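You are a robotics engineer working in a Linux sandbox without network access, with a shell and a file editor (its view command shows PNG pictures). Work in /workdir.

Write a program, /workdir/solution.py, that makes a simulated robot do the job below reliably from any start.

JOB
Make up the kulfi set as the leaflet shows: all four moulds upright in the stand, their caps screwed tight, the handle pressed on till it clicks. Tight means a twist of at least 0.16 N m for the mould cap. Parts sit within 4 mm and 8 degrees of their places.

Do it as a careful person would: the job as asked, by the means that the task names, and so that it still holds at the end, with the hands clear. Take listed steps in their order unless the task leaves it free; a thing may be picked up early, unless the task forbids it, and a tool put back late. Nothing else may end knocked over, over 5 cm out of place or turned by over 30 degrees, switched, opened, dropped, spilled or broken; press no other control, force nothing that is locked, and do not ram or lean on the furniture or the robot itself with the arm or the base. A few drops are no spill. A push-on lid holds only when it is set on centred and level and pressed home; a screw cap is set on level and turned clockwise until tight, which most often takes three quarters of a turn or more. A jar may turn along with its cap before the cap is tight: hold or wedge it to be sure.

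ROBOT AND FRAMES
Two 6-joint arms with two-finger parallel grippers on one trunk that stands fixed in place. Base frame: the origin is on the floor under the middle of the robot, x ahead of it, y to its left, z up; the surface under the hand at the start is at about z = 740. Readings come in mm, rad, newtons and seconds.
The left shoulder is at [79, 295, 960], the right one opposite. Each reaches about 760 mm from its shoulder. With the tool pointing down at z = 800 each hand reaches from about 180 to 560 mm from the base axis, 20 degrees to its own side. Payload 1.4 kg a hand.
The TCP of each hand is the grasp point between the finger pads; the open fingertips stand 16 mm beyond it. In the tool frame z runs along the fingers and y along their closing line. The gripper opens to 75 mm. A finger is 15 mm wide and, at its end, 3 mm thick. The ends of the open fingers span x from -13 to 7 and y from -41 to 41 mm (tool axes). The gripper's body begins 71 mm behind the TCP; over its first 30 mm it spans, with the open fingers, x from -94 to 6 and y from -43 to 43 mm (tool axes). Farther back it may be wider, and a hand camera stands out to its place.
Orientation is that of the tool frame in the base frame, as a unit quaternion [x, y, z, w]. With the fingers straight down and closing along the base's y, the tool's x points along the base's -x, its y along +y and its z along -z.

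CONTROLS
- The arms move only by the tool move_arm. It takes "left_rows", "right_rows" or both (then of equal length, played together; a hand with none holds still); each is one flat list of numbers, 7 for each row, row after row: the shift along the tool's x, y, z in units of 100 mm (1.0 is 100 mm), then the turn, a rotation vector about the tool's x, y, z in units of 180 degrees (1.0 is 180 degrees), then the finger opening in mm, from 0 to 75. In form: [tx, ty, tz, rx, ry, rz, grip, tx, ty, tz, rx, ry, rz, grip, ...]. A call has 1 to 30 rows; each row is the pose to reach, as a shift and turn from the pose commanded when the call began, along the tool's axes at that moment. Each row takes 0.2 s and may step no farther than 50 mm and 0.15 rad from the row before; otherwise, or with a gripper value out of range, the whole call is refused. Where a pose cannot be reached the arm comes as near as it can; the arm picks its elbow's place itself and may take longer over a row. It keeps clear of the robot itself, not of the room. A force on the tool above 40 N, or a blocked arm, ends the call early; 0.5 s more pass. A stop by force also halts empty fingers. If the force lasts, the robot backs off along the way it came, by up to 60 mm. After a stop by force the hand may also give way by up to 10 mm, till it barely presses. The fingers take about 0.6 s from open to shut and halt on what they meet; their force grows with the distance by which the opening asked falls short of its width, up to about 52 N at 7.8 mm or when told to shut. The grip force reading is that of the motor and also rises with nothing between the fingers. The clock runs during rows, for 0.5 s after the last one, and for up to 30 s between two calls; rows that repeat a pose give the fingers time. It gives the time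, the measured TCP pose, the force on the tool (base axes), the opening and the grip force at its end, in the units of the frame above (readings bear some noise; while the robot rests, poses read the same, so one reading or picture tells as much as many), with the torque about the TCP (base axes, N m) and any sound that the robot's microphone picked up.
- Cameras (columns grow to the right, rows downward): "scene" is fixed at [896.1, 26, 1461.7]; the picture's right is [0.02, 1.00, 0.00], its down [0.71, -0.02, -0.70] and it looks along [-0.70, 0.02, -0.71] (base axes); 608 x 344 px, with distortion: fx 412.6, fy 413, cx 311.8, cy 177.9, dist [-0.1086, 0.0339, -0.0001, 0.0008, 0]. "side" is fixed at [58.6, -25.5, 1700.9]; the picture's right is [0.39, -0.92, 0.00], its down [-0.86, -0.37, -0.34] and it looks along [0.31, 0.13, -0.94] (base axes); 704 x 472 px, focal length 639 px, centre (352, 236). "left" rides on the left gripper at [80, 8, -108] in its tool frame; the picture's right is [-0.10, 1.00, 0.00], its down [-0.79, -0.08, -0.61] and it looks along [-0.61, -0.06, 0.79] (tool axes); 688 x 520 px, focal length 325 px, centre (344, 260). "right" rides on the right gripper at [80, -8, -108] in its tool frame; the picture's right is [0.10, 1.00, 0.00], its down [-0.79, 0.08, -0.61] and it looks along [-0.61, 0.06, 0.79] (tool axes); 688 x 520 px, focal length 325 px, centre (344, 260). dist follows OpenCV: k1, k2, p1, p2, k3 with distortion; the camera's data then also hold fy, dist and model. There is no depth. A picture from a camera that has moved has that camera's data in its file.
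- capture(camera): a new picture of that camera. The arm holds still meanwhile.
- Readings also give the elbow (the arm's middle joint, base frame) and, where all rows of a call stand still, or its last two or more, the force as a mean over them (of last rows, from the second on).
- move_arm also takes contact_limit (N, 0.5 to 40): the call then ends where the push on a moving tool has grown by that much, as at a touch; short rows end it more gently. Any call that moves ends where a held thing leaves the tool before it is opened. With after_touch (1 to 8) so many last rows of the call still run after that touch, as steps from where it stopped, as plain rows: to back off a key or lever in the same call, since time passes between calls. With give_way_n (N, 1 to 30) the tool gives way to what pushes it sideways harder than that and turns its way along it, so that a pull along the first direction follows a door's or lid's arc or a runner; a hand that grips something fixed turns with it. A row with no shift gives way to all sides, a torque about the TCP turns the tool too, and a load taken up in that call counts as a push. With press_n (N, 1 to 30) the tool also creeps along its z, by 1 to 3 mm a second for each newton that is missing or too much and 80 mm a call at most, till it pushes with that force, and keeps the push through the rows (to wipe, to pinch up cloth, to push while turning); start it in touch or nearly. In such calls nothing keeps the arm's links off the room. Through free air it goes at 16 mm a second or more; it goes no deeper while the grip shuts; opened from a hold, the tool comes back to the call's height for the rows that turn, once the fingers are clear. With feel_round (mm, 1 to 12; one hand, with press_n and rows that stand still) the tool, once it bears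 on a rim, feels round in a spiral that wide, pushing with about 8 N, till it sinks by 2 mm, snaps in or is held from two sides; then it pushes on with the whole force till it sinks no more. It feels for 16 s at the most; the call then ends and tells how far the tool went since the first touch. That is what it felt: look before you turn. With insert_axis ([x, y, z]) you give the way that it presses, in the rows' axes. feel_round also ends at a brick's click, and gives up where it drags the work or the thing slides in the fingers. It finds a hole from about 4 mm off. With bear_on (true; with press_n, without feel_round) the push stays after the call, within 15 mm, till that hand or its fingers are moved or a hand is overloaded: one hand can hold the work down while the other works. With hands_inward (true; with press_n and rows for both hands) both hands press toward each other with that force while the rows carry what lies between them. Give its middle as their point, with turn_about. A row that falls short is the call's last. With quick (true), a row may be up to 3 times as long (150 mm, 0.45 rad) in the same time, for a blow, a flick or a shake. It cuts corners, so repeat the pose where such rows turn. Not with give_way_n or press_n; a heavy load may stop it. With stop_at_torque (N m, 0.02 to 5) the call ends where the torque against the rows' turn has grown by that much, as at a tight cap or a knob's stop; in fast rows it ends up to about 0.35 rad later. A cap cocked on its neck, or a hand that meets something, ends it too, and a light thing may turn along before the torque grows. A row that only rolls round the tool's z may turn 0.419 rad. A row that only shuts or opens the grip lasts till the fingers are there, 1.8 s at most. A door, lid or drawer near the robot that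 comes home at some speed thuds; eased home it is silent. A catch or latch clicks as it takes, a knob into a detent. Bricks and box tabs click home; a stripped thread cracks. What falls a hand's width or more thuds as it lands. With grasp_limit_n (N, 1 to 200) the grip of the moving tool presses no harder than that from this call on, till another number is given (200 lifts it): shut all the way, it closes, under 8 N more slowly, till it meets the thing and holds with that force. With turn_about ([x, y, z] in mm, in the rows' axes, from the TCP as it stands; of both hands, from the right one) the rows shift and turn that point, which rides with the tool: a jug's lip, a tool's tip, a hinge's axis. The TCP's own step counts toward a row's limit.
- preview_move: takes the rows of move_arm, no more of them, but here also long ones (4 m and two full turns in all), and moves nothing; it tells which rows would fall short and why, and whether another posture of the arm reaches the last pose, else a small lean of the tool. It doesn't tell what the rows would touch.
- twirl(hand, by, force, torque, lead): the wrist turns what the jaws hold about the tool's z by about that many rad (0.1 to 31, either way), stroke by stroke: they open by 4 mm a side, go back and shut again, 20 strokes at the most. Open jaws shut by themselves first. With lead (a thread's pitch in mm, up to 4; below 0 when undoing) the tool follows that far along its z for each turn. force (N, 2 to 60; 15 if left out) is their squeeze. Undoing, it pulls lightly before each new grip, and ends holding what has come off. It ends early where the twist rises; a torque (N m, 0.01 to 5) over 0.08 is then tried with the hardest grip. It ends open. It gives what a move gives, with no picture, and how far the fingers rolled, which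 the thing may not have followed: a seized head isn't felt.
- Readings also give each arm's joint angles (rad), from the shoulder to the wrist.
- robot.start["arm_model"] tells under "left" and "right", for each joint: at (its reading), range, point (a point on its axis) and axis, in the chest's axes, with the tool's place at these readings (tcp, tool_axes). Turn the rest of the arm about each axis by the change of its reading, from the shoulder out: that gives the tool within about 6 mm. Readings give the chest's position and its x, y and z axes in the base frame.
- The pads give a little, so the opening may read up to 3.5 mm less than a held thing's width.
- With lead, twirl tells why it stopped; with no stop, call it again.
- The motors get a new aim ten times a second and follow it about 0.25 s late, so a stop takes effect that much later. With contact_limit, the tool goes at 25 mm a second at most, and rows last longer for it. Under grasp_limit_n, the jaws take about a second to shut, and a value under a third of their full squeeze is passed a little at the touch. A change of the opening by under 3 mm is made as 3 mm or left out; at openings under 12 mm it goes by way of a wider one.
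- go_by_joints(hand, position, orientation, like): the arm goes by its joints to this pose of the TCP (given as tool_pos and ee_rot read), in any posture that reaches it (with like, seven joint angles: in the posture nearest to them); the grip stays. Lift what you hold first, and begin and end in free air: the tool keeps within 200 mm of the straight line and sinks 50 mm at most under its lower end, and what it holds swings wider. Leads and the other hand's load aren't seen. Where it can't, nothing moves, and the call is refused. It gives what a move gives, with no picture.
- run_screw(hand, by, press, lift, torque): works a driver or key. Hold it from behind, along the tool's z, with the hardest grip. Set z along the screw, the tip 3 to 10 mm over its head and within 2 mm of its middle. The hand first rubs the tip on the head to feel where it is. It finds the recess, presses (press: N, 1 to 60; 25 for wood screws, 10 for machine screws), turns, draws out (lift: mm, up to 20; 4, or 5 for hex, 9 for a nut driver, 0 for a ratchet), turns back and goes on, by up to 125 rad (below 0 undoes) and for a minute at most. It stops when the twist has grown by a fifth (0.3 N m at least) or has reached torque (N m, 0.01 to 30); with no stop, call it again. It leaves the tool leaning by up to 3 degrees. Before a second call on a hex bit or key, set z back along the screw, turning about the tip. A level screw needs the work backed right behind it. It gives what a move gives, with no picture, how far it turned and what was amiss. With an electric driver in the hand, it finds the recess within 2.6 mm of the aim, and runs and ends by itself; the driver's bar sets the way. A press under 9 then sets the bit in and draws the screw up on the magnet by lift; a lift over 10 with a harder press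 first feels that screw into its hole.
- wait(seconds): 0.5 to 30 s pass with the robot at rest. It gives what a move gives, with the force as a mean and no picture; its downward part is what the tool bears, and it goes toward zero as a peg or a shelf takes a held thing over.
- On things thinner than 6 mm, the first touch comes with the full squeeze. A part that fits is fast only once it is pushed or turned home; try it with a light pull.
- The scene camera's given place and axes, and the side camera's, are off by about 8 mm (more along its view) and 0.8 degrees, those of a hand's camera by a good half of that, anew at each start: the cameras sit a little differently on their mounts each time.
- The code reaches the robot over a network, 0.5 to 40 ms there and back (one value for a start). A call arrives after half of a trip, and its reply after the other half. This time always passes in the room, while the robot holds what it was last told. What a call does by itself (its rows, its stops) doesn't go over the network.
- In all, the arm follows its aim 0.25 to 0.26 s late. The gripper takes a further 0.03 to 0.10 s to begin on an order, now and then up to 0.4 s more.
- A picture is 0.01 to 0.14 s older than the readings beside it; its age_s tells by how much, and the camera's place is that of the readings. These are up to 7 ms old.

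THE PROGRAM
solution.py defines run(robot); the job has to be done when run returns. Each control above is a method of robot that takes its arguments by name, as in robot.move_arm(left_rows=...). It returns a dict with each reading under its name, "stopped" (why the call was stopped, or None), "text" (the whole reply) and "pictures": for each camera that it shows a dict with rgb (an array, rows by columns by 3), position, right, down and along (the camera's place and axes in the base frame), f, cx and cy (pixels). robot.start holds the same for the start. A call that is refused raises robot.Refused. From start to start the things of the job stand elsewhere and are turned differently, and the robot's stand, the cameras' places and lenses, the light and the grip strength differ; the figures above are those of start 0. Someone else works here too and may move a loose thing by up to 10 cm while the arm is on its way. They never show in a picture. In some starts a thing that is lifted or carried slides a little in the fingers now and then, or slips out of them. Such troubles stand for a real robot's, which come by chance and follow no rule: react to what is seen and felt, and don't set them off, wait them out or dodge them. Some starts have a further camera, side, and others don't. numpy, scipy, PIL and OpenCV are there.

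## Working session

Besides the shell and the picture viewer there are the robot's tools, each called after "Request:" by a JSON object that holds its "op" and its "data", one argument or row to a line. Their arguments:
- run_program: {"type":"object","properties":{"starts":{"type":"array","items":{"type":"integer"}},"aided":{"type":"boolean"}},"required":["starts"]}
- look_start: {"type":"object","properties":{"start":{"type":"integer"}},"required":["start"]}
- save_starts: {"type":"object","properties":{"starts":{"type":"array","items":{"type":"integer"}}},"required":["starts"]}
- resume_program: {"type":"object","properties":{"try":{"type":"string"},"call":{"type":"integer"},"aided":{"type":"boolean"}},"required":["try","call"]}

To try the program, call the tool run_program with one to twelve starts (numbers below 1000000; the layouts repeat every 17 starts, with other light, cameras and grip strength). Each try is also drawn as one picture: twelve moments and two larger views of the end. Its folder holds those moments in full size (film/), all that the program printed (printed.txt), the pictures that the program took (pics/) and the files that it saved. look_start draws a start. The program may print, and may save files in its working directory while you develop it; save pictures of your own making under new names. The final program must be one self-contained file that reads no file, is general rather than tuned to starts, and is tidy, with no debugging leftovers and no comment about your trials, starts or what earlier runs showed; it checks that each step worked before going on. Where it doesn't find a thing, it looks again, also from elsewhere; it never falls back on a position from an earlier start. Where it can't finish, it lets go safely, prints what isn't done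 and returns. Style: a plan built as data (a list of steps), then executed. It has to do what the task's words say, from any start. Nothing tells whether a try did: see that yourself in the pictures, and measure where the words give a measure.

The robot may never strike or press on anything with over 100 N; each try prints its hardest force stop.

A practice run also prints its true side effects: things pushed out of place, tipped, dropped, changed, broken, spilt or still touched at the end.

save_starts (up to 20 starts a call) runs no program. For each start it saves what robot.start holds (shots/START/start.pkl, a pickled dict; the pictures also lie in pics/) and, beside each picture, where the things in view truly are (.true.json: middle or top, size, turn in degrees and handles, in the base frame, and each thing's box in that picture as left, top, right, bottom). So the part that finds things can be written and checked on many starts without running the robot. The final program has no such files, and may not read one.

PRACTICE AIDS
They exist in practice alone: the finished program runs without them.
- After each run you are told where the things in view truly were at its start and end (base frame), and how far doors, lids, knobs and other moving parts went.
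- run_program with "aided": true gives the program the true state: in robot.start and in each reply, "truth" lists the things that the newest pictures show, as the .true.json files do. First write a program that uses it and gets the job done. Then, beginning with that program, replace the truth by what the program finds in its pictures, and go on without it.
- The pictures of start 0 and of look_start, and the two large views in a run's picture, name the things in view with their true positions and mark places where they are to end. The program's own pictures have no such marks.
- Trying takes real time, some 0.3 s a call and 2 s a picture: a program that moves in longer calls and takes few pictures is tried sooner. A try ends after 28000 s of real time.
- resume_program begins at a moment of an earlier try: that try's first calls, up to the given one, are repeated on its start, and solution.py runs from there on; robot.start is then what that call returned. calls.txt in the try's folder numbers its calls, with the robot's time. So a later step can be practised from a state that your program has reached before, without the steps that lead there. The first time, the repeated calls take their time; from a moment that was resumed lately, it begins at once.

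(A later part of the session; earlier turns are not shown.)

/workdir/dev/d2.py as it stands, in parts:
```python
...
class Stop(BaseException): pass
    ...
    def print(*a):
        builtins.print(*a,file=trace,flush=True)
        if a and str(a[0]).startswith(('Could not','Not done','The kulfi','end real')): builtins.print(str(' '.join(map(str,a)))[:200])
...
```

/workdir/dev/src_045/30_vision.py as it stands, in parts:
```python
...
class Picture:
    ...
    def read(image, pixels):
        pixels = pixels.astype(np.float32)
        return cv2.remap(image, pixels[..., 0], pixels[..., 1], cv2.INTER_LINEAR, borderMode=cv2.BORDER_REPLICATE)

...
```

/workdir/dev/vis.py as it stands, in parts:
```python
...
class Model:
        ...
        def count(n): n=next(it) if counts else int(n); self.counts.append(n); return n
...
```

Request:
{"op": "run_program", "data": {
  "starts": [81,1014,1008,85,86,87,88,89,90,91,92,93],
  "aided": true
}}

```text
start 81: the program ran to its end; ended at 1560 s after 755 calls; force stops 0; side effects: none; picture: runs/045_start81/film.png
truly, at the start (base frame, mm): kulfi mould middle [298.0, 195.0, 768.0], turned -90.0 degrees; kulfi mould middle [298.0, 270.0, 768.0], turned -90.0 degrees; kulfi mould middle [433.0, 195.0, 768.0], turned -90.0 degrees; kulfi mould middle [433.0, 270.0, 768.0], turned -90.0 degrees; mould cap middle [345.0, -321.0, 759.0], turned 83.0 degrees; mould cap middle [271.0, -46.0, 760.0], turned -27.0 degrees; mould cap middle [378.0, -134.0, 760.0], turned -124.0 degrees; mould cap middle [418.0, -248.0, 760.0], turned 5.0 degrees; stand handle middle [263.0, -215.0, 763.0], turned -143.0 degrees; green kit board middle [365.0, 5.0, 750.0], turned -90.0 degrees; kulfi stand middle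 [415.0, 5.0, 779.0], turned -90.0 degrees; kulfi set leaflet middle [643.0, 67.0, 873.0], turned -85.0 degrees
truly, at the end (base frame, mm): kulfi mould middle [444.0, 51.0, 804.0], turned -124.0 degrees; kulfi mould middle [444.0, -25.0, 804.0], turned -135.0 degrees; kulfi mould middle [368.0, 51.0, 804.0], turned -174.0 degrees; kulfi mould middle [369.0, -25.0, 804.0], turned -132.0 degrees; mould cap middle [369.0, -25.0, 849.0], turned -43.0 degrees; mould cap middle [444.0, 51.0, 849.0], turned -73.0 degrees; mould cap middle [368.0, 51.0, 849.0], turned 0.0 degrees; mould cap middle [444.0, -25.0, 849.0], turned 96.0 degrees; stand handle middle [406.0, 13.0, 845.0], turned -124.0 degrees
Could not stand mould 4 upright: the left arm stopped: stopped in row 9 (left hand): the held thing left the tool; the commanded pose is now the measured one.
Could not set cap 2 on: the cap is not where it was.
The kulfi set is made up.
end real 2248 calls 755

start 1014: the program ran to its end; ended at 1573 s after 755 calls; force stops 0; side effects: none; picture: runs/045_start1014/film.png
truly, at the start (base frame, mm): kulfi mould middle [348.0, 145.0, 768.0], turned -90.0 degrees; kulfi mould middle [348.0, 220.0, 768.0], turned -90.0 degrees; kulfi mould middle [483.0, 145.0, 768.0], turned -90.0 degrees; kulfi mould middle [483.0, 220.0, 768.0], turned -90.0 degrees; mould cap middle [382.0, -184.0, 760.0], turned -2.0 degrees; mould cap middle [494.0, -291.0, 760.0], turned -65.0 degrees; mould cap middle [317.0, -82.0, 760.0], turned -28.0 degrees; mould cap middle [340.0, -329.0, 760.0], turned -96.0 degrees; stand handle middle [421.0, -373.0, 757.0], turned 135.0 degrees; green kit board middle [415.0, -45.0, 750.0], turned -90.0 degrees; kulfi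 stand middle [465.0, -45.0, 779.0], turned -90.0 degrees; kulfi set leaflet middle [706.0, -82.0, 873.0], turned -90.0 degrees
truly, at the end (base frame, mm): kulfi mould middle [423.0, 43.0, 804.0], turned -131.0 degrees; kulfi mould middle [423.0, -33.0, 804.0], turned -151.0 degrees; kulfi mould middle [346.0, 43.0, 804.0], turned -169.0 degrees; kulfi mould middle [347.0, -34.0, 804.0], turned -140.0 degrees; mould cap middle [347.0, -34.0, 849.0], turned 138.0 degrees; mould cap middle [346.0, 43.0, 849.0], turned 48.0 degrees; mould cap middle [423.0, 43.0, 849.0], turned 112.0 degrees; mould cap middle [423.0, -33.0, 849.0], turned 27.0 degrees; stand handle middle [385.0, 5.0, 845.0], turned -9.0 degrees
Could not set cap 2 on: the cap is not where it was.
The kulfi set is made up.
end real 2256 calls 755

start 1008: the program ran to its end; ended at 1601 s after 777 calls; force stops 0; side effects: none; picture: runs/045_start1008/film.png
truly, at the start (base frame, mm): kulfi mould middle [398.0, 245.0, 768.0], turned -90.0 degrees; kulfi mould middle [398.0, 320.0, 768.0], turned -90.0 degrees; kulfi mould middle [533.0, 245.0, 768.0], turned -90.0 degrees; kulfi mould middle [533.0, 320.0, 768.0], turned -90.0 degrees; mould cap middle [359.0, 131.0, 760.0], turned 18.0 degrees; mould cap middle [499.0, -271.0, 759.0], turned 131.0 degrees; mould cap middle [581.0, -182.0, 760.0], turned 45.0 degrees; mould cap middle [584.0, -272.0, 758.0], turned -8.0 degrees; stand handle middle [417.0, -200.0, 763.0], turned -23.0 degrees; green kit board middle [465.0, 55.0, 750.0], turned -90.0 degrees; kulfi stand middle [515.0, 55.0, 779.0], turned -90.0 degrees; kulfi set leaflet middle [748.0, 154.0, 873.0], turned -87.0 degrees
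truly, at the end (base frame, mm): kulfi mould middle [426.0, 50.0, 804.0], turned -96.0 degrees; kulfi mould middle [426.0, -26.0, 804.0], turned -97.0 degrees; kulfi mould middle [349.0, -27.0, 804.0], turned -152.0 degrees; kulfi mould middle [349.0, 49.0, 804.0], turned -167.0 degrees; mould cap middle [426.0, 50.0, 849.0], turned 58.0 degrees; mould cap middle [349.0, 49.0, 849.0], turned -158.0 degrees; mould cap middle [426.0, -26.0, 849.0], turned 51.0 degrees; mould cap middle [349.0, -27.0, 849.0], turned -82.0 degrees; stand handle middle [388.0, 11.0, 845.0], turned -143.0 degrees
Could not stand mould 2 upright: the left arm stopped: stopped in row 4 (left hand): the held thing left the tool; the commanded pose is now the measured one.
The kulfi set is made up.
end real 2353 calls 777

start 85: the program ran to its end; ended at 1544 s after 756 calls; force stops 0; side effects: none; picture: runs/045_start85/film.png
truly, at the start (base frame, mm): kulfi mould middle [298.0, 245.0, 768.0], turned -90.0 degrees; kulfi mould middle [298.0, 320.0, 768.0], turned -90.0 degrees; kulfi mould middle [433.0, 245.0, 768.0], turned -90.0 degrees; kulfi mould middle [433.0, 320.0, 768.0], turned -90.0 degrees; mould cap middle [282.0, 121.0, 760.0], turned 65.0 degrees; mould cap middle [363.0, -234.0, 760.0], turned -110.0 degrees; mould cap middle [456.0, -157.0, 760.0], turned 74.0 degrees; mould cap middle [289.0, -102.0, 760.0], turned 138.0 degrees; stand handle middle [266.0, -197.0, 763.0], turned -87.0 degrees; green kit board middle [365.0, 55.0, 750.0], turned -90.0 degrees; kulfi stand middle [415.0, 55.0, 779.0], turned -90.0 degrees; kulfi set leaflet middle [640.0, 60.0, 873.0], turned -94.0 degrees
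truly, at the end (base frame, mm): kulfi mould middle [442.0, 35.0, 804.0], turned -126.0 degrees; kulfi mould middle [442.0, -41.0, 804.0], turned -141.0 degrees; kulfi mould middle [367.0, 36.0, 804.0], turned -157.0 degrees; kulfi mould middle [366.0, -41.0, 804.0], turned -129.0 degrees; mould cap middle [442.0, 35.0, 849.0], turned -7.0 degrees; mould cap middle [366.0, -41.0, 849.0], turned 96.0 degrees; mould cap middle [367.0, 36.0, 849.0], turned -169.0 degrees; mould cap middle [442.0, -41.0, 849.0], turned 134.0 degrees; stand handle middle [404.0, -2.0, 845.0], turned -133.0 degrees
Could not press the handle till it clicks: the handle does not click.
The kulfi set is made up.
end real 2217 calls 756

start 86: the program ran to its end; ended at 1754 s after 817 calls; force stops 0; side effects: none; picture: runs/045_start86/film.png
truly, at the start (base frame, mm): kulfi mould middle [398.0, 295.0, 768.0], turned -90.0 degrees; kulfi mould middle [398.0, 370.0, 768.0], turned -90.0 degrees; kulfi mould middle [533.0, 295.0, 768.0], turned -90.0 degrees; kulfi mould middle [533.0, 370.0, 768.0], turned -90.0 degrees; mould cap middle [519.0, -224.0, 757.0], turned -10.0 degrees; mould cap middle [525.0, -47.0, 760.0], turned 1.0 degrees; mould cap middle [433.0, -224.0, 757.0], turned 142.0 degrees; mould cap middle [389.0, -133.0, 760.0], turned -158.0 degrees; stand handle middle [362.0, 175.0, 763.0], turned 5.0 degrees; green kit board middle [465.0, 105.0, 750.0], turned -90.0 degrees; kulfi stand middle [515.0, 105.0, 779.0], turned -90.0 degrees
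truly, at the end (base frame, mm): kulfi mould middle [427.0, 53.0, 804.0], turned -105.0 degrees; kulfi mould middle [427.0, -23.0, 804.0], turned -152.0 degrees; kulfi mould middle [351.0, 52.0, 804.0], turned -173.0 degrees; kulfi mould middle [351.0, -23.0, 804.0], turned -177.0 degrees; mould cap middle [351.0, 52.0, 849.0], turned 34.0 degrees; mould cap middle [427.0, -23.0, 849.0], turned 96.0 degrees; mould cap middle [427.0, 53.0, 849.0], turned -52.0 degrees; mould cap middle [351.0, -23.0, 849.0], turned -28.0 degrees; stand handle middle [389.0, 15.0, 845.0], turned 147.0 degrees
Could not set cap 1 on: the fingers shut on 0 mm, not on the cap.
The kulfi set is made up.
end real 2511 calls 817

start 87: the program ran to its end; ended at 1483 s after 721 calls; force stops 0; side effects: none; picture: runs/045_start87/film.png
truly, at the start (base frame, mm): kulfi mould middle [298.0, 245.0, 768.0], turned -90.0 degrees; kulfi mould middle [298.0, 320.0, 768.0], turned -90.0 degrees; kulfi mould middle [433.0, 245.0, 768.0], turned -90.0 degrees; kulfi mould middle [433.0, 320.0, 768.0], turned -90.0 degrees; mould cap middle [448.0, -177.0, 760.0], turned -131.0 degrees; mould cap middle [275.0, -216.0, 760.0], turned 147.0 degrees; mould cap middle [413.0, -88.0, 760.0], turned 152.0 degrees; mould cap middle [485.0, -277.0, 756.0], turned -31.0 degrees; stand handle middle [364.0, -272.0, 757.0], turned -83.0 degrees; blue t-shirt middle [615.0, 649.0, 768.0], its own corners (two of the hem, then the upper outer ends) [[552.0, 667.0, 742.0], [580.0, 580.0, 742.0], [611.0, 553.0, 741.0], [571.0, 732.0, 741.0]], the middle of its top edge [714.0, 628.0, 742.0], 20% lying open
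truly, at the end (base frame, mm): kulfi mould middle [423.0, 43.0, 804.0], turned -120.0 degrees; kulfi mould middle [425.0, -34.0, 804.0], turned -156.0 degrees; kulfi mould middle [350.0, -36.0, 804.0], turned -150.0 degrees; kulfi mould middle [347.0, 40.0, 804.0], turned -180.0 degrees; mould cap middle [347.0, 40.0, 849.0], turned -16.0 degrees; mould cap middle [350.0, -36.0, 849.0], turned -59.0 degrees; mould cap middle [423.0, 43.0, 849.0], turned 142.0 degrees; mould cap middle [425.0, -34.0, 849.0], turned 175.0 degrees; stand handle middle [386.0, 3.0, 845.0], turned -122.0 degrees
The kulfi set is made up.
end real 2083 calls 721

start 88: the program ran to its end; ended at 1639 s after 806 calls; force stops 0; side effects: none; picture: runs/045_start88/film.png
truly, at the start (base frame, mm): kulfi mould middle [298.0, 295.0, 768.0], turned -90.0 degrees; kulfi mould middle [298.0, 370.0, 768.0], turned -90.0 degrees; kulfi mould middle [433.0, 295.0, 768.0], turned -90.0 degrees; kulfi mould middle [433.0, 370.0, 768.0], turned -90.0 degrees; mould cap middle [506.0, -229.0, 755.0], turned 9.0 degrees; mould cap middle [326.0, -200.0, 760.0], turned 45.0 degrees; mould cap middle [439.0, -24.0, 760.0], turned -41.0 degrees; mould cap middle [284.0, -95.0, 760.0], turned -84.0 degrees; stand handle middle [445.0, -194.0, 763.0], turned -106.0 degrees; green kit board middle [365.0, 105.0, 750.0], turned -90.0 degrees; kulfi stand middle [415.0, 105.0, 779.0], turned -90.0 degrees; kulfi set leaflet middle [667.0, 122.0, 873.0], turned -92.0 degrees
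truly, at the end (base frame, mm): kulfi mould middle [428.0, 48.0, 804.0], turned -150.0 degrees; kulfi mould middle [426.0, -28.0, 804.0], turned -129.0 degrees; kulfi mould middle [350.0, -27.0, 804.0], turned -131.0 degrees; kulfi mould middle [351.0, 50.0, 804.0], turned -163.0 degrees; mould cap middle [426.0, -28.0, 849.0], turned -147.0 degrees; mould cap middle [350.0, -27.0, 849.0], turned -176.0 degrees; mould cap middle [428.0, 48.0, 849.0], turned 57.0 degrees; mould cap middle [351.0, 50.0, 849.0], turned 171.0 degrees; stand handle middle [389.0, 11.0, 845.0], turned -121.0 degrees
Could not stand mould 1 upright: the left arm stopped: stopped in row 4 (left hand): the held thing left the tool; the commanded pose is now the measured one.
Could not stand mould 4 upright: the left arm stopped: stopped in row 4 (left hand): the held thing left the tool; the commanded pose is now the measured one.
The kulfi set is made up.
end real 2448 calls 806

start 89: the program ran to its end; ended at 1585 s after 771 calls; force stops 0; side effects: none; picture: runs/045_start89/film.png
truly, at the start (base frame, mm): kulfi mould middle [398.0, 295.0, 768.0], turned -90.0 degrees; kulfi mould middle [398.0, 370.0, 768.0], turned -90.0 degrees; kulfi mould middle [533.0, 295.0, 768.0], turned -90.0 degrees; kulfi mould middle [533.0, 370.0, 768.0], turned -90.0 degrees; mould cap middle [526.0, -224.0, 757.0], turned -133.0 degrees; mould cap middle [364.0, 101.0, 760.0], turned 41.0 degrees; mould cap middle [379.0, -203.0, 760.0], turned -57.0 degrees; mould cap middle [598.0, -162.0, 760.0], turned -87.0 degrees; stand handle middle [453.0, 237.0, 763.0], turned 87.0 degrees; green kit board middle [465.0, 105.0, 750.0], turned -90.0 degrees; kulfi stand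 middle [515.0, 105.0, 779.0], turned -90.0 degrees
truly, at the end (base frame, mm): kulfi mould middle [427.0, -22.0, 804.0], turned -102.0 degrees; kulfi mould middle [429.0, 54.0, 804.0], turned -111.0 degrees; kulfi mould middle [353.0, 55.0, 804.0], turned -168.0 degrees; kulfi mould middle [351.0, -21.0, 804.0], turned 178.0 degrees; mould cap middle [351.0, -21.0, 849.0], turned -44.0 degrees; mould cap middle [429.0, 54.0, 849.0], turned 98.0 degrees; mould cap middle [353.0, 55.0, 849.0], turned 60.0 degrees; mould cap middle [427.0, -22.0, 849.0], turned 19.0 degrees; stand handle middle [390.0, 16.0, 845.0], turned 146.0 degrees
The kulfi set is made up.
end real 2272 calls 771

start 90: the program ran to its end; ended at 1636 s after 778 calls; force stops 0; side effects: none; picture: runs/045_start90/film.png
truly, at the start (base frame, mm): kulfi mould middle [398.0, 245.0, 768.0], turned -90.0 degrees; kulfi mould middle [398.0, 320.0, 768.0], turned -90.0 degrees; kulfi mould middle [533.0, 245.0, 768.0], turned -90.0 degrees; kulfi mould middle [533.0, 320.0, 768.0], turned -90.0 degrees; mould cap middle [359.0, 131.0, 760.0], turned 18.0 degrees; mould cap middle [499.0, -271.0, 759.0], turned 131.0 degrees; mould cap middle [581.0, -182.0, 760.0], turned 45.0 degrees; mould cap middle [584.0, -272.0, 758.0], turned -8.0 degrees; stand handle middle [417.0, -200.0, 763.0], turned -23.0 degrees; green kit board middle [465.0, 55.0, 750.0], turned -90.0 degrees; kulfi stand middle [515.0, 55.0, 779.0], turned -90.0 degrees; kulfi set leaflet middle [748.0, 153.0, 873.0], turned -87.0 degrees
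truly, at the end (base frame, mm): kulfi mould middle [428.0, -34.0, 804.0], turned -104.0 degrees; kulfi mould middle [432.0, 42.0, 804.0], turned -101.0 degrees; kulfi mould middle [352.0, -30.0, 804.0], turned -128.0 degrees; kulfi mould middle [356.0, 46.0, 804.0], turned -179.0 degrees; mould cap middle [432.0, 42.0, 849.0], turned 15.0 degrees; mould cap middle [356.0, 46.0, 849.0], turned 162.0 degrees; mould cap middle [428.0, -34.0, 849.0], turned 44.0 degrees; mould cap middle [352.0, -30.0, 849.0], turned -73.0 degrees; stand handle middle [392.0, 6.0, 845.0], turned -141.0 degrees
Could not set cap 1 on: the cap is not where it was.
The kulfi set is made up.
end real 2337 calls 778

start 91: the program ran to its end; ended at 1572 s after 756 calls; force stops 0; side effects: none; picture: runs/045_start91/film.png
truly, at the start (base frame, mm): kulfi mould middle [348.0, 245.0, 768.0], turned -90.0 degrees; kulfi mould middle [348.0, 320.0, 768.0], turned -90.0 degrees; kulfi mould middle [483.0, 245.0, 768.0], turned -90.0 degrees; kulfi mould middle [483.0, 320.0, 768.0], turned -90.0 degrees; mould cap middle [316.0, -50.0, 760.0], turned -131.0 degrees; mould cap middle [323.0, 82.0, 760.0], turned -172.0 degrees; mould cap middle [333.0, 162.0, 760.0], turned -131.0 degrees; mould cap middle [527.0, -136.0, 760.0], turned -48.0 degrees; stand handle middle [430.0, 163.0, 765.0], turned 89.0 degrees; green kit board middle [415.0, 55.0, 750.0], turned -90.0 degrees; kulfi stand middle [465.0, 55.0, 779.0], turned -90.0 degrees; kulfi set leaflet middle [698.0, 129.0, 873.0], turned -91.0 degrees
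truly, at the end (base frame, mm): kulfi mould middle [417.0, 48.0, 804.0], turned -89.0 degrees; kulfi mould middle [417.0, -28.0, 804.0], turned -154.0 degrees; kulfi mould middle [341.0, -28.0, 804.0], turned -156.0 degrees; kulfi mould middle [341.0, 49.0, 804.0], turned -170.0 degrees; mould cap middle [341.0, -28.0, 849.0], turned 145.0 degrees; mould cap middle [341.0, 49.0, 849.0], turned -145.0 degrees; mould cap middle [417.0, 48.0, 849.0], turned -57.0 degrees; mould cap middle [417.0, -28.0, 849.0], turned -18.0 degrees; stand handle middle [379.0, 10.0, 845.0], turned 167.0 degrees
Could not bring the stand within reach: the cap is not where it was.
The kulfi set is made up.
end real 2260 calls 756

start 92: the program ran to its end; ended at 1868 s after 898 calls; force stops 0; side effects: none; picture: runs/045_start92/film.png
truly, at the start (base frame, mm): kulfi mould middle [348.0, 195.0, 768.0], turned -90.0 degrees; kulfi mould middle [348.0, 270.0, 768.0], turned -90.0 degrees; kulfi mould middle [483.0, 195.0, 768.0], turned -90.0 degrees; kulfi mould middle [483.0, 270.0, 768.0], turned -90.0 degrees; mould cap middle [404.0, -281.0, 760.0], turned -155.0 degrees; mould cap middle [321.0, -294.0, 760.0], turned 134.0 degrees; mould cap middle [423.0, -169.0, 760.0], turned 65.0 degrees; mould cap middle [575.0, -265.0, 757.0], turned 47.0 degrees; stand handle middle [317.0, 14.0, 763.0], turned -99.0 degrees; green kit board middle [415.0, 5.0, 750.0], turned -90.0 degrees; kulfi stand middle [465.0, 5.0, 779.0], turned -90.0 degrees; kulfi set leaflet middle [715.0, 20.0, 873.0], turned -79.0 degrees
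truly, at the end (base frame, mm): kulfi mould middle [427.0, 37.0, 804.0], turned -137.0 degrees; kulfi mould middle [425.0, -38.0, 804.0], turned -156.0 degrees; kulfi mould middle [349.0, -36.0, 804.0], turned -155.0 degrees; kulfi mould middle [352.0, 40.0, 804.0], turned -161.0 degrees; mould cap middle [352.0, 40.0, 849.0], turned -18.0 degrees; mould cap middle [427.0, 37.0, 849.0], turned -76.0 degrees; mould cap middle [349.0, -36.0, 849.0], turned -144.0 degrees; mould cap middle [425.0, -38.0, 849.0], turned -172.0 degrees; stand handle middle [389.0, 1.0, 845.0], turned -148.0 degrees
Could not bring the stand within reach: the right arm stopped: stopped in row 4 (right hand): the held thing left the tool; the commanded pose is now the measured one.
Could not stand mould 2 upright: the left arm stopped: stopped in row 9 (left hand): the held thing left the tool; the commanded pose is now the measured one.
Could not stand mould 2 upright: no way to take the mould as it lies.
Could not set the handle on: the right arm stopped: stopped in row 4 (right hand): the held thing left the tool; the commanded pose is now the measured one.
The kulfi set is made up.
end real 2720 calls 898

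start 93: the program ran to its end; ended at 1734 s after 804 calls; force stops 0; side effects: none; picture: runs/045_start93/film.png
truly, at the start (base frame, mm): kulfi mould middle [298.0, 295.0, 768.0], turned -90.0 degrees; kulfi mould middle [298.0, 370.0, 768.0], turned -90.0 degrees; kulfi mould middle [433.0, 295.0, 768.0], turned -90.0 degrees; kulfi mould middle [433.0, 370.0, 768.0], turned -90.0 degrees; mould cap middle [405.0, -211.0, 760.0], turned 85.0 degrees; mould cap middle [263.0, -155.0, 760.0], turned -114.0 degrees; mould cap middle [433.0, -26.0, 760.0], turned -109.0 degrees; mould cap middle [437.0, -126.0, 760.0], turned -77.0 degrees; stand handle middle [348.0, -64.0, 763.0], turned -57.0 degrees; green kit board middle [365.0, 105.0, 750.0], turned -90.0 degrees; kulfi stand middle [415.0, 105.0, 779.0], turned -90.0 degrees; kulfi set leaflet middle [662.0, 71.0, 873.0], turned -90.0 degrees
truly, at the end (base frame, mm): kulfi mould middle [450.0, -25.0, 804.0], turned -111.0 degrees; kulfi mould middle [450.0, 51.0, 804.0], turned -125.0 degrees; kulfi mould middle [374.0, 51.0, 804.0], turned -155.0 degrees; kulfi mould middle [374.0, -26.0, 804.0], turned -125.0 degrees; mould cap middle [374.0, 51.0, 849.0], turned -157.0 degrees; mould cap middle [374.0, -26.0, 849.0], turned 12.0 degrees; mould cap middle [450.0, 51.0, 849.0], turned -156.0 degrees; mould cap middle [450.0, -25.0, 849.0], turned 31.0 degrees; stand handle middle [412.0, 12.0, 845.0], turned -122.0 degrees; green kit board middle [365.0, 105.0, 750.0], turned -90.0 degrees
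The kulfi set is made up.
end real 2469 calls 804
```

```bash
cd /workdir; grep -n "== set the handle" -A75 runs/045_start85/trace.txt | cut -c1-250
```

```text
191:#677 == set the handle on  (real 1978, busy 1813, t None)
192-     #679 seen handle [ 259.8 -205.8  763.5] tilt 87.3 dir 93 | true [267.0, -197.0, 764.0] tilt 87 off [-7.2 -8.8 -0.5]
193-     #680 settle 1.9 [ 257.3 -162.2  792.3] trim [0. 0. 0. 0. 0. 0.]
194-     #681 settle 1.1 [ 257.6 -168.   771. ] trim [0. 0. 0. 0. 0. 0.]
195-     #682 shut handle right 24.8 52.5 [ 261.9 -167.3  772.1] z [  2.9 -23.2 -86.9]
196-     #684 held handle [ 261.3 -193.9  809. ] tilt 89.3 dir 92 | true [269.0, -186.0, 809.0] tilt 87 off [-7.7 -7.9 -0. ] in tool [34.3  1.4 18.6] [-55.1  -1.8 -15.6]
197-     #689 settle 0.7 [389.4 -10.1 953.5] trim [ 1.3  5.9 -3.5 -6.9  0.1 -2.6]
198-     #693 seen stand [397.6  -4.8 779.6] tilt 0.1 dir -84 | true [406.0, -1.0, 779.0] tilt 0 off [-8.4 -3.8  0.6]
199-     #697 settle 0.4 [393.8  -7.8 900.9] trim [ 0.3  3.4 -7.7 -3.2  5.6 -1. ]
200-     #699 sunk 5.4 2 F [0.1 0.7 1.1] tilt 0.6
201-     #703 seen stand [397.4  -5.5 779.8] tilt 0.1 dir -115 | true [405.0, -2.0, 779.0] tilt 0 off [-7.6 -3.5  0.8]
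202-     #703 sunk 6.9 0 F [ 0.6  0.5 -0.1] tilt 0.7
203-#706 == check what is on the stand  (real 2091, busy 1920, t 1418.7)
204-     #712 inspected 2 rings [0, 1, 2, 3] lean [1.1 0.4 0.6 0.1] dz [-0.6 -0.  -0.  -0.4] home [3, 2, 1, 0] pres 100 98 100 100 98 stand stand [395.9  -6.8 779.8] tilt 0.0 dir -1 | true [404.0, -2.0, 779.0] tilt 0 off [-8.1 -4.8  0.8]
205-#712 == press the handle till it clicks  (real 2106, busy 1933, t None)
206-     #714 seen stand [396.6  -6.8 779.9] tilt 0.0 dir 77 | true [404.0, -2.0, 779.0] tilt 0 off [-7.4 -4.8  0.9]
207-     #715 settle 0.6 [397.9  -7.5 921. ] trim [0. 0. 0. 0. 0. 0.]
208-#723 FAILED at ['press_handle']
209-Could not press the handle till it clicks: the handle does not click.
210-#723 == find the parts  (real 2143, busy 1970, t 1460.5)
211-     #738 inspected 6 rings [0, 1, 2, 3] lean [0.7 0.4 1.3 0.3] dz [-0.1  0.5  0.4 -0.2] home [3, 2, 1, 0] pres 100 100 100 100 99 stand stand [395.9  -6.9 778.9] tilt 0.1 dir 78 | true [404.0, -2.0, 779.0] tilt 0 off [-8.1 -4.9 -0.1]
212-     #738 fitted [('handle', None), ('cap', 3), ('cap', 2), ('cap', 1), ('cap', 0), ('mould', 3), ('mould', 2), ('mould', 1), ('mould', 0)]
213-        stand [395.9  -6.9 778.9] tilt 0.1 dir 78 | true [404.0, -2.0, 779.0] tilt 0 off [-8.1 -4.9 -0.1]
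214-#738 == press the handle till it clicks  (real 2171, busy 1994, t None)
215-     #740 seen stand [396.7  -7.4 779.8] tilt 0.0 dir 41 | true [404.0, -2.0, 779.0] tilt 0 off [-7.3 -5.4  0.8]
216-     #744 settle 0.8 [398.   -8.1 920.9] trim [  1.4   8.5 -12.6   4.4   4.7   3.1]
217-    >> 747 heard: snap
218-#748 == check what is on the stand  (real 2197, busy 2021, t 1518.3)
219-     #755 inspected 2 rings [0, 1, 2, 3] lean [0.6 0.6 0.6 0.3] dz [-0.3 -0.  -0.1 -0.6] home [None, 3, 2, 1, 0] pres 100 99 100 100 100 stand stand [396.2  -6.6 779.5] tilt 0.1 dir 176 | true [404.0, -2.0, 779.0] tilt 0 off [-7.8 -4.6  0.5]
220-The kulfi set is made up.
221-end real 2217 calls 756
```

```bash
cd /workdir && grep -n "FAILED" -B8 -A14 runs/045_start86/trace.txt | cut -c1-220; echo; grep -n "no way to take" -B22 -A22 runs/045_start92/trace.txt | cut -c1-200
```

```text
95-     #213 shut cap right 46.9 60.0 [ 390.7 -134.3  770.6] z [  0.2  -0.1 -90. ]
96-     #215 held cap [ 387.1 -135.2  805.1] tilt 1.4 dir 83 | true [386.0, -135.0, 806.0] tilt 0 off [ 1.1 -0.2 -0.9] in tool [ 0.3  0.5 10.7] [ -0.3   1.1 -57.3]
97-     #217 held cap [ 359.5 -144.4  796.7] tilt 0.4 dir 102 | true [358.0, -143.0, 797.0] tilt 1 off [ 1.5 -1.4 -0.3] in tool [ 0.4  0.5 10.7] [ -0.5   1.5 -57.3]
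98-     #220 settle 1.0 [ 360.5 -143.   782.7] trim [ 1.1  0.6 -1.5 -0.7  1.1  2.8]
99-     #225 seen cap [ 361.8 -142.3  760.3] tilt 0.0 dir -131 | true [360.0, -140.0, 760.0] tilt 0 off [ 1.8 -2.3  0.3]
100-     #229 seen cap [ 361.4 -141.1  760.7] tilt 0.0 dir 11 | true [360.0, -140.0, 760.0] tilt 0 off [ 1.4 -1.1  0.7]
101-     #231 settle 1.8 [ 361.4 -141.1  793.1] trim [ 1.2 -2.3 14.4 -8.1  0.7  0. ]
102-     #233 settle 0.9 [ 361.4 -141.1  771.1] trim [  0.9  -2.1  18.8 -12.9  -0.8  -2.9]
103:#234 FAILED at ['set_cap', 'bring', 'fetch', 'take', 'f', 'shut']
104-Could not set cap 1 on: the fingers shut on 0 mm, not on the cap.
105-#237 == find the parts  (real 736, busy 564, t 598.1)
106-     #251 inspected 6 rings [0, 1, 2, 3] lean [1.6 1.1 1.4 1.4] dz [1.9 0.8 1.2 1.6] home [] pres 10 0 0 0 0 100 100 100 99 stand stand [396.   16.7 779. ] tilt 0.1 dir 109 | true [393.0, 15.0, 779.0] tilt 0 off [ 3.
107-     #251 fitted [('mould', 3), ('mould', 2), ('mould', 1), ('mould', 0)]
108-        stand [396.   16.7 779. ] tilt 0.1 dir 109 | true [393.0, 15.0, 779.0] tilt 0 off [ 3.   1.7 -0. ]
109-        cap [ 439.4 -223.7  755.7] tilt 21.0 dir -91 | true [434.0, -224.0, 757.0] tilt 24 off [ 5.4  0.3 -1.3]
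110-        cap [ 444.8 -130.5  759. ] tilt 0.0 dir 47 | true [441.0, -132.0, 760.0] tilt 0 off [ 3.8  1.5 -1. ]
111-        cap [529.1 -43.7 759.4] tilt 0.0 dir -84 | true [525.0, -47.0, 760.0] tilt 0 off [ 4.1  3.3 -0.6]
112-        cap [ 525.9 -222.5  755.8] tilt 21.3 dir -92 | true [519.0, -224.0, 757.0] tilt 24 off [ 6.9  1.5 -1.2]
113-        handle [363.7 177.9 762.5] tilt 87.3 dir 110 | true [362.0, 175.0, 764.0] tilt 87 off [ 1.7  2.9 -1.5]
114-#251 == set cap 1 on  (real 765, busy 585, t None)
115-     #253 seen cap [ 438.9 -226.8  756.2] tilt 20.9 dir -93 | true [434.0, -224.0, 757.0] tilt 24 off [ 4.9 -2.8 -0.8]
116-     #254 settle 1.3 [ 428.8 -219.4  786.1] trim [0. 0. 0. 0. 0. 0.]
117-     #256 settle 0.7 [ 435.6 -224.4  765.8] trim [ 1.3 -0.5  1.  -5.   0.2  0.7]

67-     #140 settle 0.6 [384.7 199.4 800. ] trim [0. 0. 0. 0. 0. 0.]
68-     #141 settle 0.5 [379.8 199.3 778.5] trim [0. 0. 0. 0. 0. 0.]
69-     #142 shut mould left 40.6 31.8 [379.6 199.5 778.2] z [-20.6  -0.3 -87.6]
70-     #144 held mould [354.1 197.3 813. ] tilt 83.6 dir 1 | true [357.0, 193.0, 813.0] tilt 84 off [-2.9  4.3 -0. ] in tool [31.7 -0.2 17.4] [-53.9   0.  -19.5]
71-    >> 145 stopped in row 9 (left hand): the held thing left the tool; the commanded pose is now the measured one
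72-#145 FAILED at ['seat_mould', 'bring', 'travel', 'follow', 'play', 'send']
73-Could not stand mould 2 upright: the left arm stopped: stopped in row 9 (left hand): the held thing left the tool; the commanded pose is now the measured one.
74-#150 == find the parts  (real 440, busy 299, t 354.6)
75-     #163 inspected 6 rings [3] lean [0.6] dz [1.8] home [] pres 6 0 3 0 0 94 0 0 5 stand stand [392.8  -0.6 779. ] tilt 0.1 dir 52 | true [391.0, -3.0, 779.0] tilt 0 off [1.8 2.4 0. ]
76-     #163 fitted [('mould', 3)]
77-        stand [392.8  -0.6 779. ] tilt 0.1 dir 52 | true [391.0, -3.0, 779.0] tilt 0 off [1.8 2.4 0. ]
78-        cap [ 410.5 -279.2  759.2] tilt 0.0 dir -59 | true [404.0, -281.0, 760.0] tilt 0 off [ 6.5  1.8 -0.8]
79-        cap [ 327.  -293.8  759.3] tilt 0.0 dir -101 | true [321.0, -294.0, 760.0] tilt 0 off [ 6.   0.2 -0.7]
80-        cap [ 427.2 -166.1  759.3] tilt 0.0 dir -56 | true [423.0, -169.0, 760.0] tilt 0 off [ 4.2  2.9 -0.7]
81-        cap [ 585.  -260.8  755.4] tilt 20.3 dir 3 | true [575.0, -265.0, 757.0] tilt 23 off [10.   4.2 -1.6]
82-        handle [ 355.3 -163.7  763. ] tilt 87.3 dir 115 | true [352.0, -165.0, 764.0] tilt 87 off [ 3.3  1.3 -1. ]
83-        mould [469.6 149.9 767.5] tilt 83.0 dir -11 | true [469.0, 146.0, 769.0] tilt 83 off [ 0.6  3.9 -1.5]
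84-        mould [483.3 199.1 767.8] tilt 83.0 dir 1 | true [483.0, 195.0, 769.0] tilt 83 off [ 0.3  4.1 -1.2]
85-        mould [482.2 274.5 767.8] tilt 83.0 dir 1 | true [483.0, 270.0, 769.0] tilt 83 off [-0.8  4.5 -1.2]
86-#163 == stand mould 2 upright  (real 468, busy 315, t None)
87-     #166 seen mould [468.6 152.6 769. ] tilt 83.0 dir -10 | true [469.0, 146.0, 769.0] tilt 83 off [-0.4  6.6  0. ]
88-#166 FAILED at ['seat_mould', 'bring', 'fetch', '<genexpr>', 'bring_nearer', 'set_aside', 'take']
89:Could not stand mould 2 upright: no way to take the mould as it lies.
90-#169 == find the parts  (real 493, busy 333, t 400.7)
91-     #182 inspected 6 rings [3] lean [0.5] dz [2.1] home [] pres 5 0 2 0 0 92 0 0 5 stand stand [393.   -0.5 778.6] tilt 0.1 dir 99 | true [391.0, -3.0, 779.0] tilt 0 off [ 2.   2.5 -0.4]
92-     #182 fitted [('mould', 3)]
93-        stand [393.   -0.5 778.6] tilt 0.1 dir 99 | true [391.0, -3.0, 779.0] tilt 0 off [ 2.   2.5 -0.4]
94-        cap [ 326.4 -293.8  759.3] tilt 0.0 dir -78 | true [321.0, -294.0, 760.0] tilt 0 off [ 5.4  0.2 -0.7]
95-        cap [ 410.  -279.2  759.7] tilt 0.0 dir -151 | true [404.0, -281.0, 760.0] tilt 0 off [ 6.   1.8 -0.3]
96-        cap [ 427.  -166.5  759.7] tilt 0.0 dir 118 | true [423.0, -169.0, 760.0] tilt 0 off [ 4.   2.5 -0.3]
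97-        cap [ 584.2 -260.9  755.5] tilt 20.4 dir 3 | true [575.0, -265.0, 757.0] tilt 23 off [ 9.2  4.1 -1.5]
98-        handle [ 355.5 -164.2  762.9] tilt 87.3 dir 115 | true [352.0, -165.0, 764.0] tilt 87 off [ 3.5  0.8 -1.1]
99-        mould [468.6 150.4 768. ] tilt 83.0 dir -11 | true [469.0, 146.0, 769.0] tilt 83 off [-0.4  4.4 -1. ]
100-        mould [482.5 199.4 768.4] tilt 83.0 dir 1 | true [483.0, 195.0, 769.0] tilt 83 off [-0.5  4.4 -0.6]
101-        mould [481.6 274.6 768.6] tilt 83.0 dir 1 | true [483.0, 270.0, 769.0] tilt 83 off [-1.4  4.6 -0.4]
102-#182 == stand mould 2 upright  (real 537, busy 349, t None)
103-     #185 seen mould [468.2 150.8 769.2] tilt 83.0 dir -11 | true [469.0, 146.0, 769.0] tilt 83 off [-0.8  4.8  0.2]
104-     #186 settle 0.5 [491.9 139.1 799.2] trim [0. 0. 0. 0. 0. 0.]
105-     #188 settle 1.0 [499.1 143.5 778.9] trim [-0.7  3.2 -2.7  0.5 -1.2 -1.1]
106-     #189 shut mould left 40.6 31.6 [498.8 143.2 778.2] z [ 29.8  17.7 -83.1]
107-     #191 held mould [452.2 140.8 811.9] tilt 83.7 dir -11 | true [453.0, 136.0, 811.0] tilt 84 off [-0.8  4.8  0.9] in tool [33.2  0.1 -0.8] [-56.4  -0.1  10.3]
108-     #193 held mould [346.7 196.9 802.5] tilt 83.2 dir 1 | true [348.0, 193.0, 802.0] tilt 83 off [-1.3  3.9  0.5] in tool [33.   0.  -0.6] [-56.4  -0.2  10. ]
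109-     #195 settle 0.9 [378.  196.9 789.4] trim [-0.2 -2.2  1.7 -3.8  2.3  1.9]
110-     #200 seen mould [344.  196.3 768.9] tilt 83.0 dir 1 | true [345.0, 194.0, 769.0] tilt 83 off [-1.   2.3 -0.1]
111-     #202 seen mould [342.3 197.9 768.7] tilt 83.0 dir 1 | true [345.0, 194.0, 769.0] tilt 83 off [-2.7  3.9 -0.3]
```

```bash
cd /workdir && cat > dev/insp.py <<'EOF'
import sys,glob,re,numpy as np
np.set_printoptions(suppress=True,precision=1,linewidth=200)
lean=[];dzh=[];pres=[];n=0
for g in sys.argv[1:]:
  for d in sorted(glob.glob('/workdir/runs/'+g)):
    t=open(d+'/trace.txt').read()
    for m in re.finditer(r'#(\d+) inspected (\d+) rings \[(.*?)\] lean \[(.*?)\] dz \[(.*?)\] home \[(.*?)\] pres (.*?) stand',t):
        rings=eval('['+m[3]+']'); L=[float(x) for x in m[4].split()]; Z=[float(x) for x in m[5].split()]; H=eval('['+m[6]+']'); P=[int(x) for x in m[7].split()]
        lean+=L; dzh+=[z for r,z in zip(rings,Z) if r in H]; pres+=P; n+=1
        if max(L+[0])>3 or any(45<p<80 for p in P) or int(m[2])<2: print(d[-12:],m[0][:170])
    print(d[-12:],'straighten',t.count('== straighten'),'screw',t.count('== screw'),'hooks',t.count('hooked'),'shove',t.count('shoved'))
print(n,'lean',np.percentile(lean,[50,90,99,100]),'dz home',np.percentile(dzh,[0,1,50,99,100])); print(np.histogram(pres,range(0,111,10))[0])
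EOF
python3 dev/insp.py '045*'
```

```text
45_start1008 straighten 0 screw 4 hooks 4 shove 0
45_start1014 straighten 0 screw 4 hooks 4 shove 0
/045_start81 #326 inspected 2 rings [0, 1, 2, 3] lean [0.7 0.9 0.2 1.1] dz [3.7 4.4 4.5 3.6] home [] pres 47 100 100 100 100 stand
/045_start81 straighten 0 screw 4 hooks 4 shove 0
/045_start85 straighten 0 screw 4 hooks 4 shove 0
/045_start86 straighten 0 screw 4 hooks 4 shove 0
/045_start87 straighten 0 screw 4 hooks 4 shove 0
/045_start88 straighten 0 screw 4 hooks 4 shove 0
/045_start89 straighten 0 screw 4 hooks 4 shove 0
/045_start90 straighten 0 screw 4 hooks 4 shove 0
/045_start91 straighten 0 screw 4 hooks 4 shove 0
/045_start92 #433 inspected 2 rings [0, 1, 2, 3] lean [0.8 1.1 0.9 1. ] dz [4.6 4.5 4.6 4.6] home [] pres 46 100 100 100 100 stand
/045_start92 straighten 0 screw 4 hooks 4 shove 0
/045_start93 straighten 0 screw 4 hooks 4 shove 2
196 lean [0.8 1.4 2.2 2.6] dz home [-1.8 -1.1 -0.1  0.8  1.5]
[500  25  15 112  20   0   0   0   0  69 597]
```

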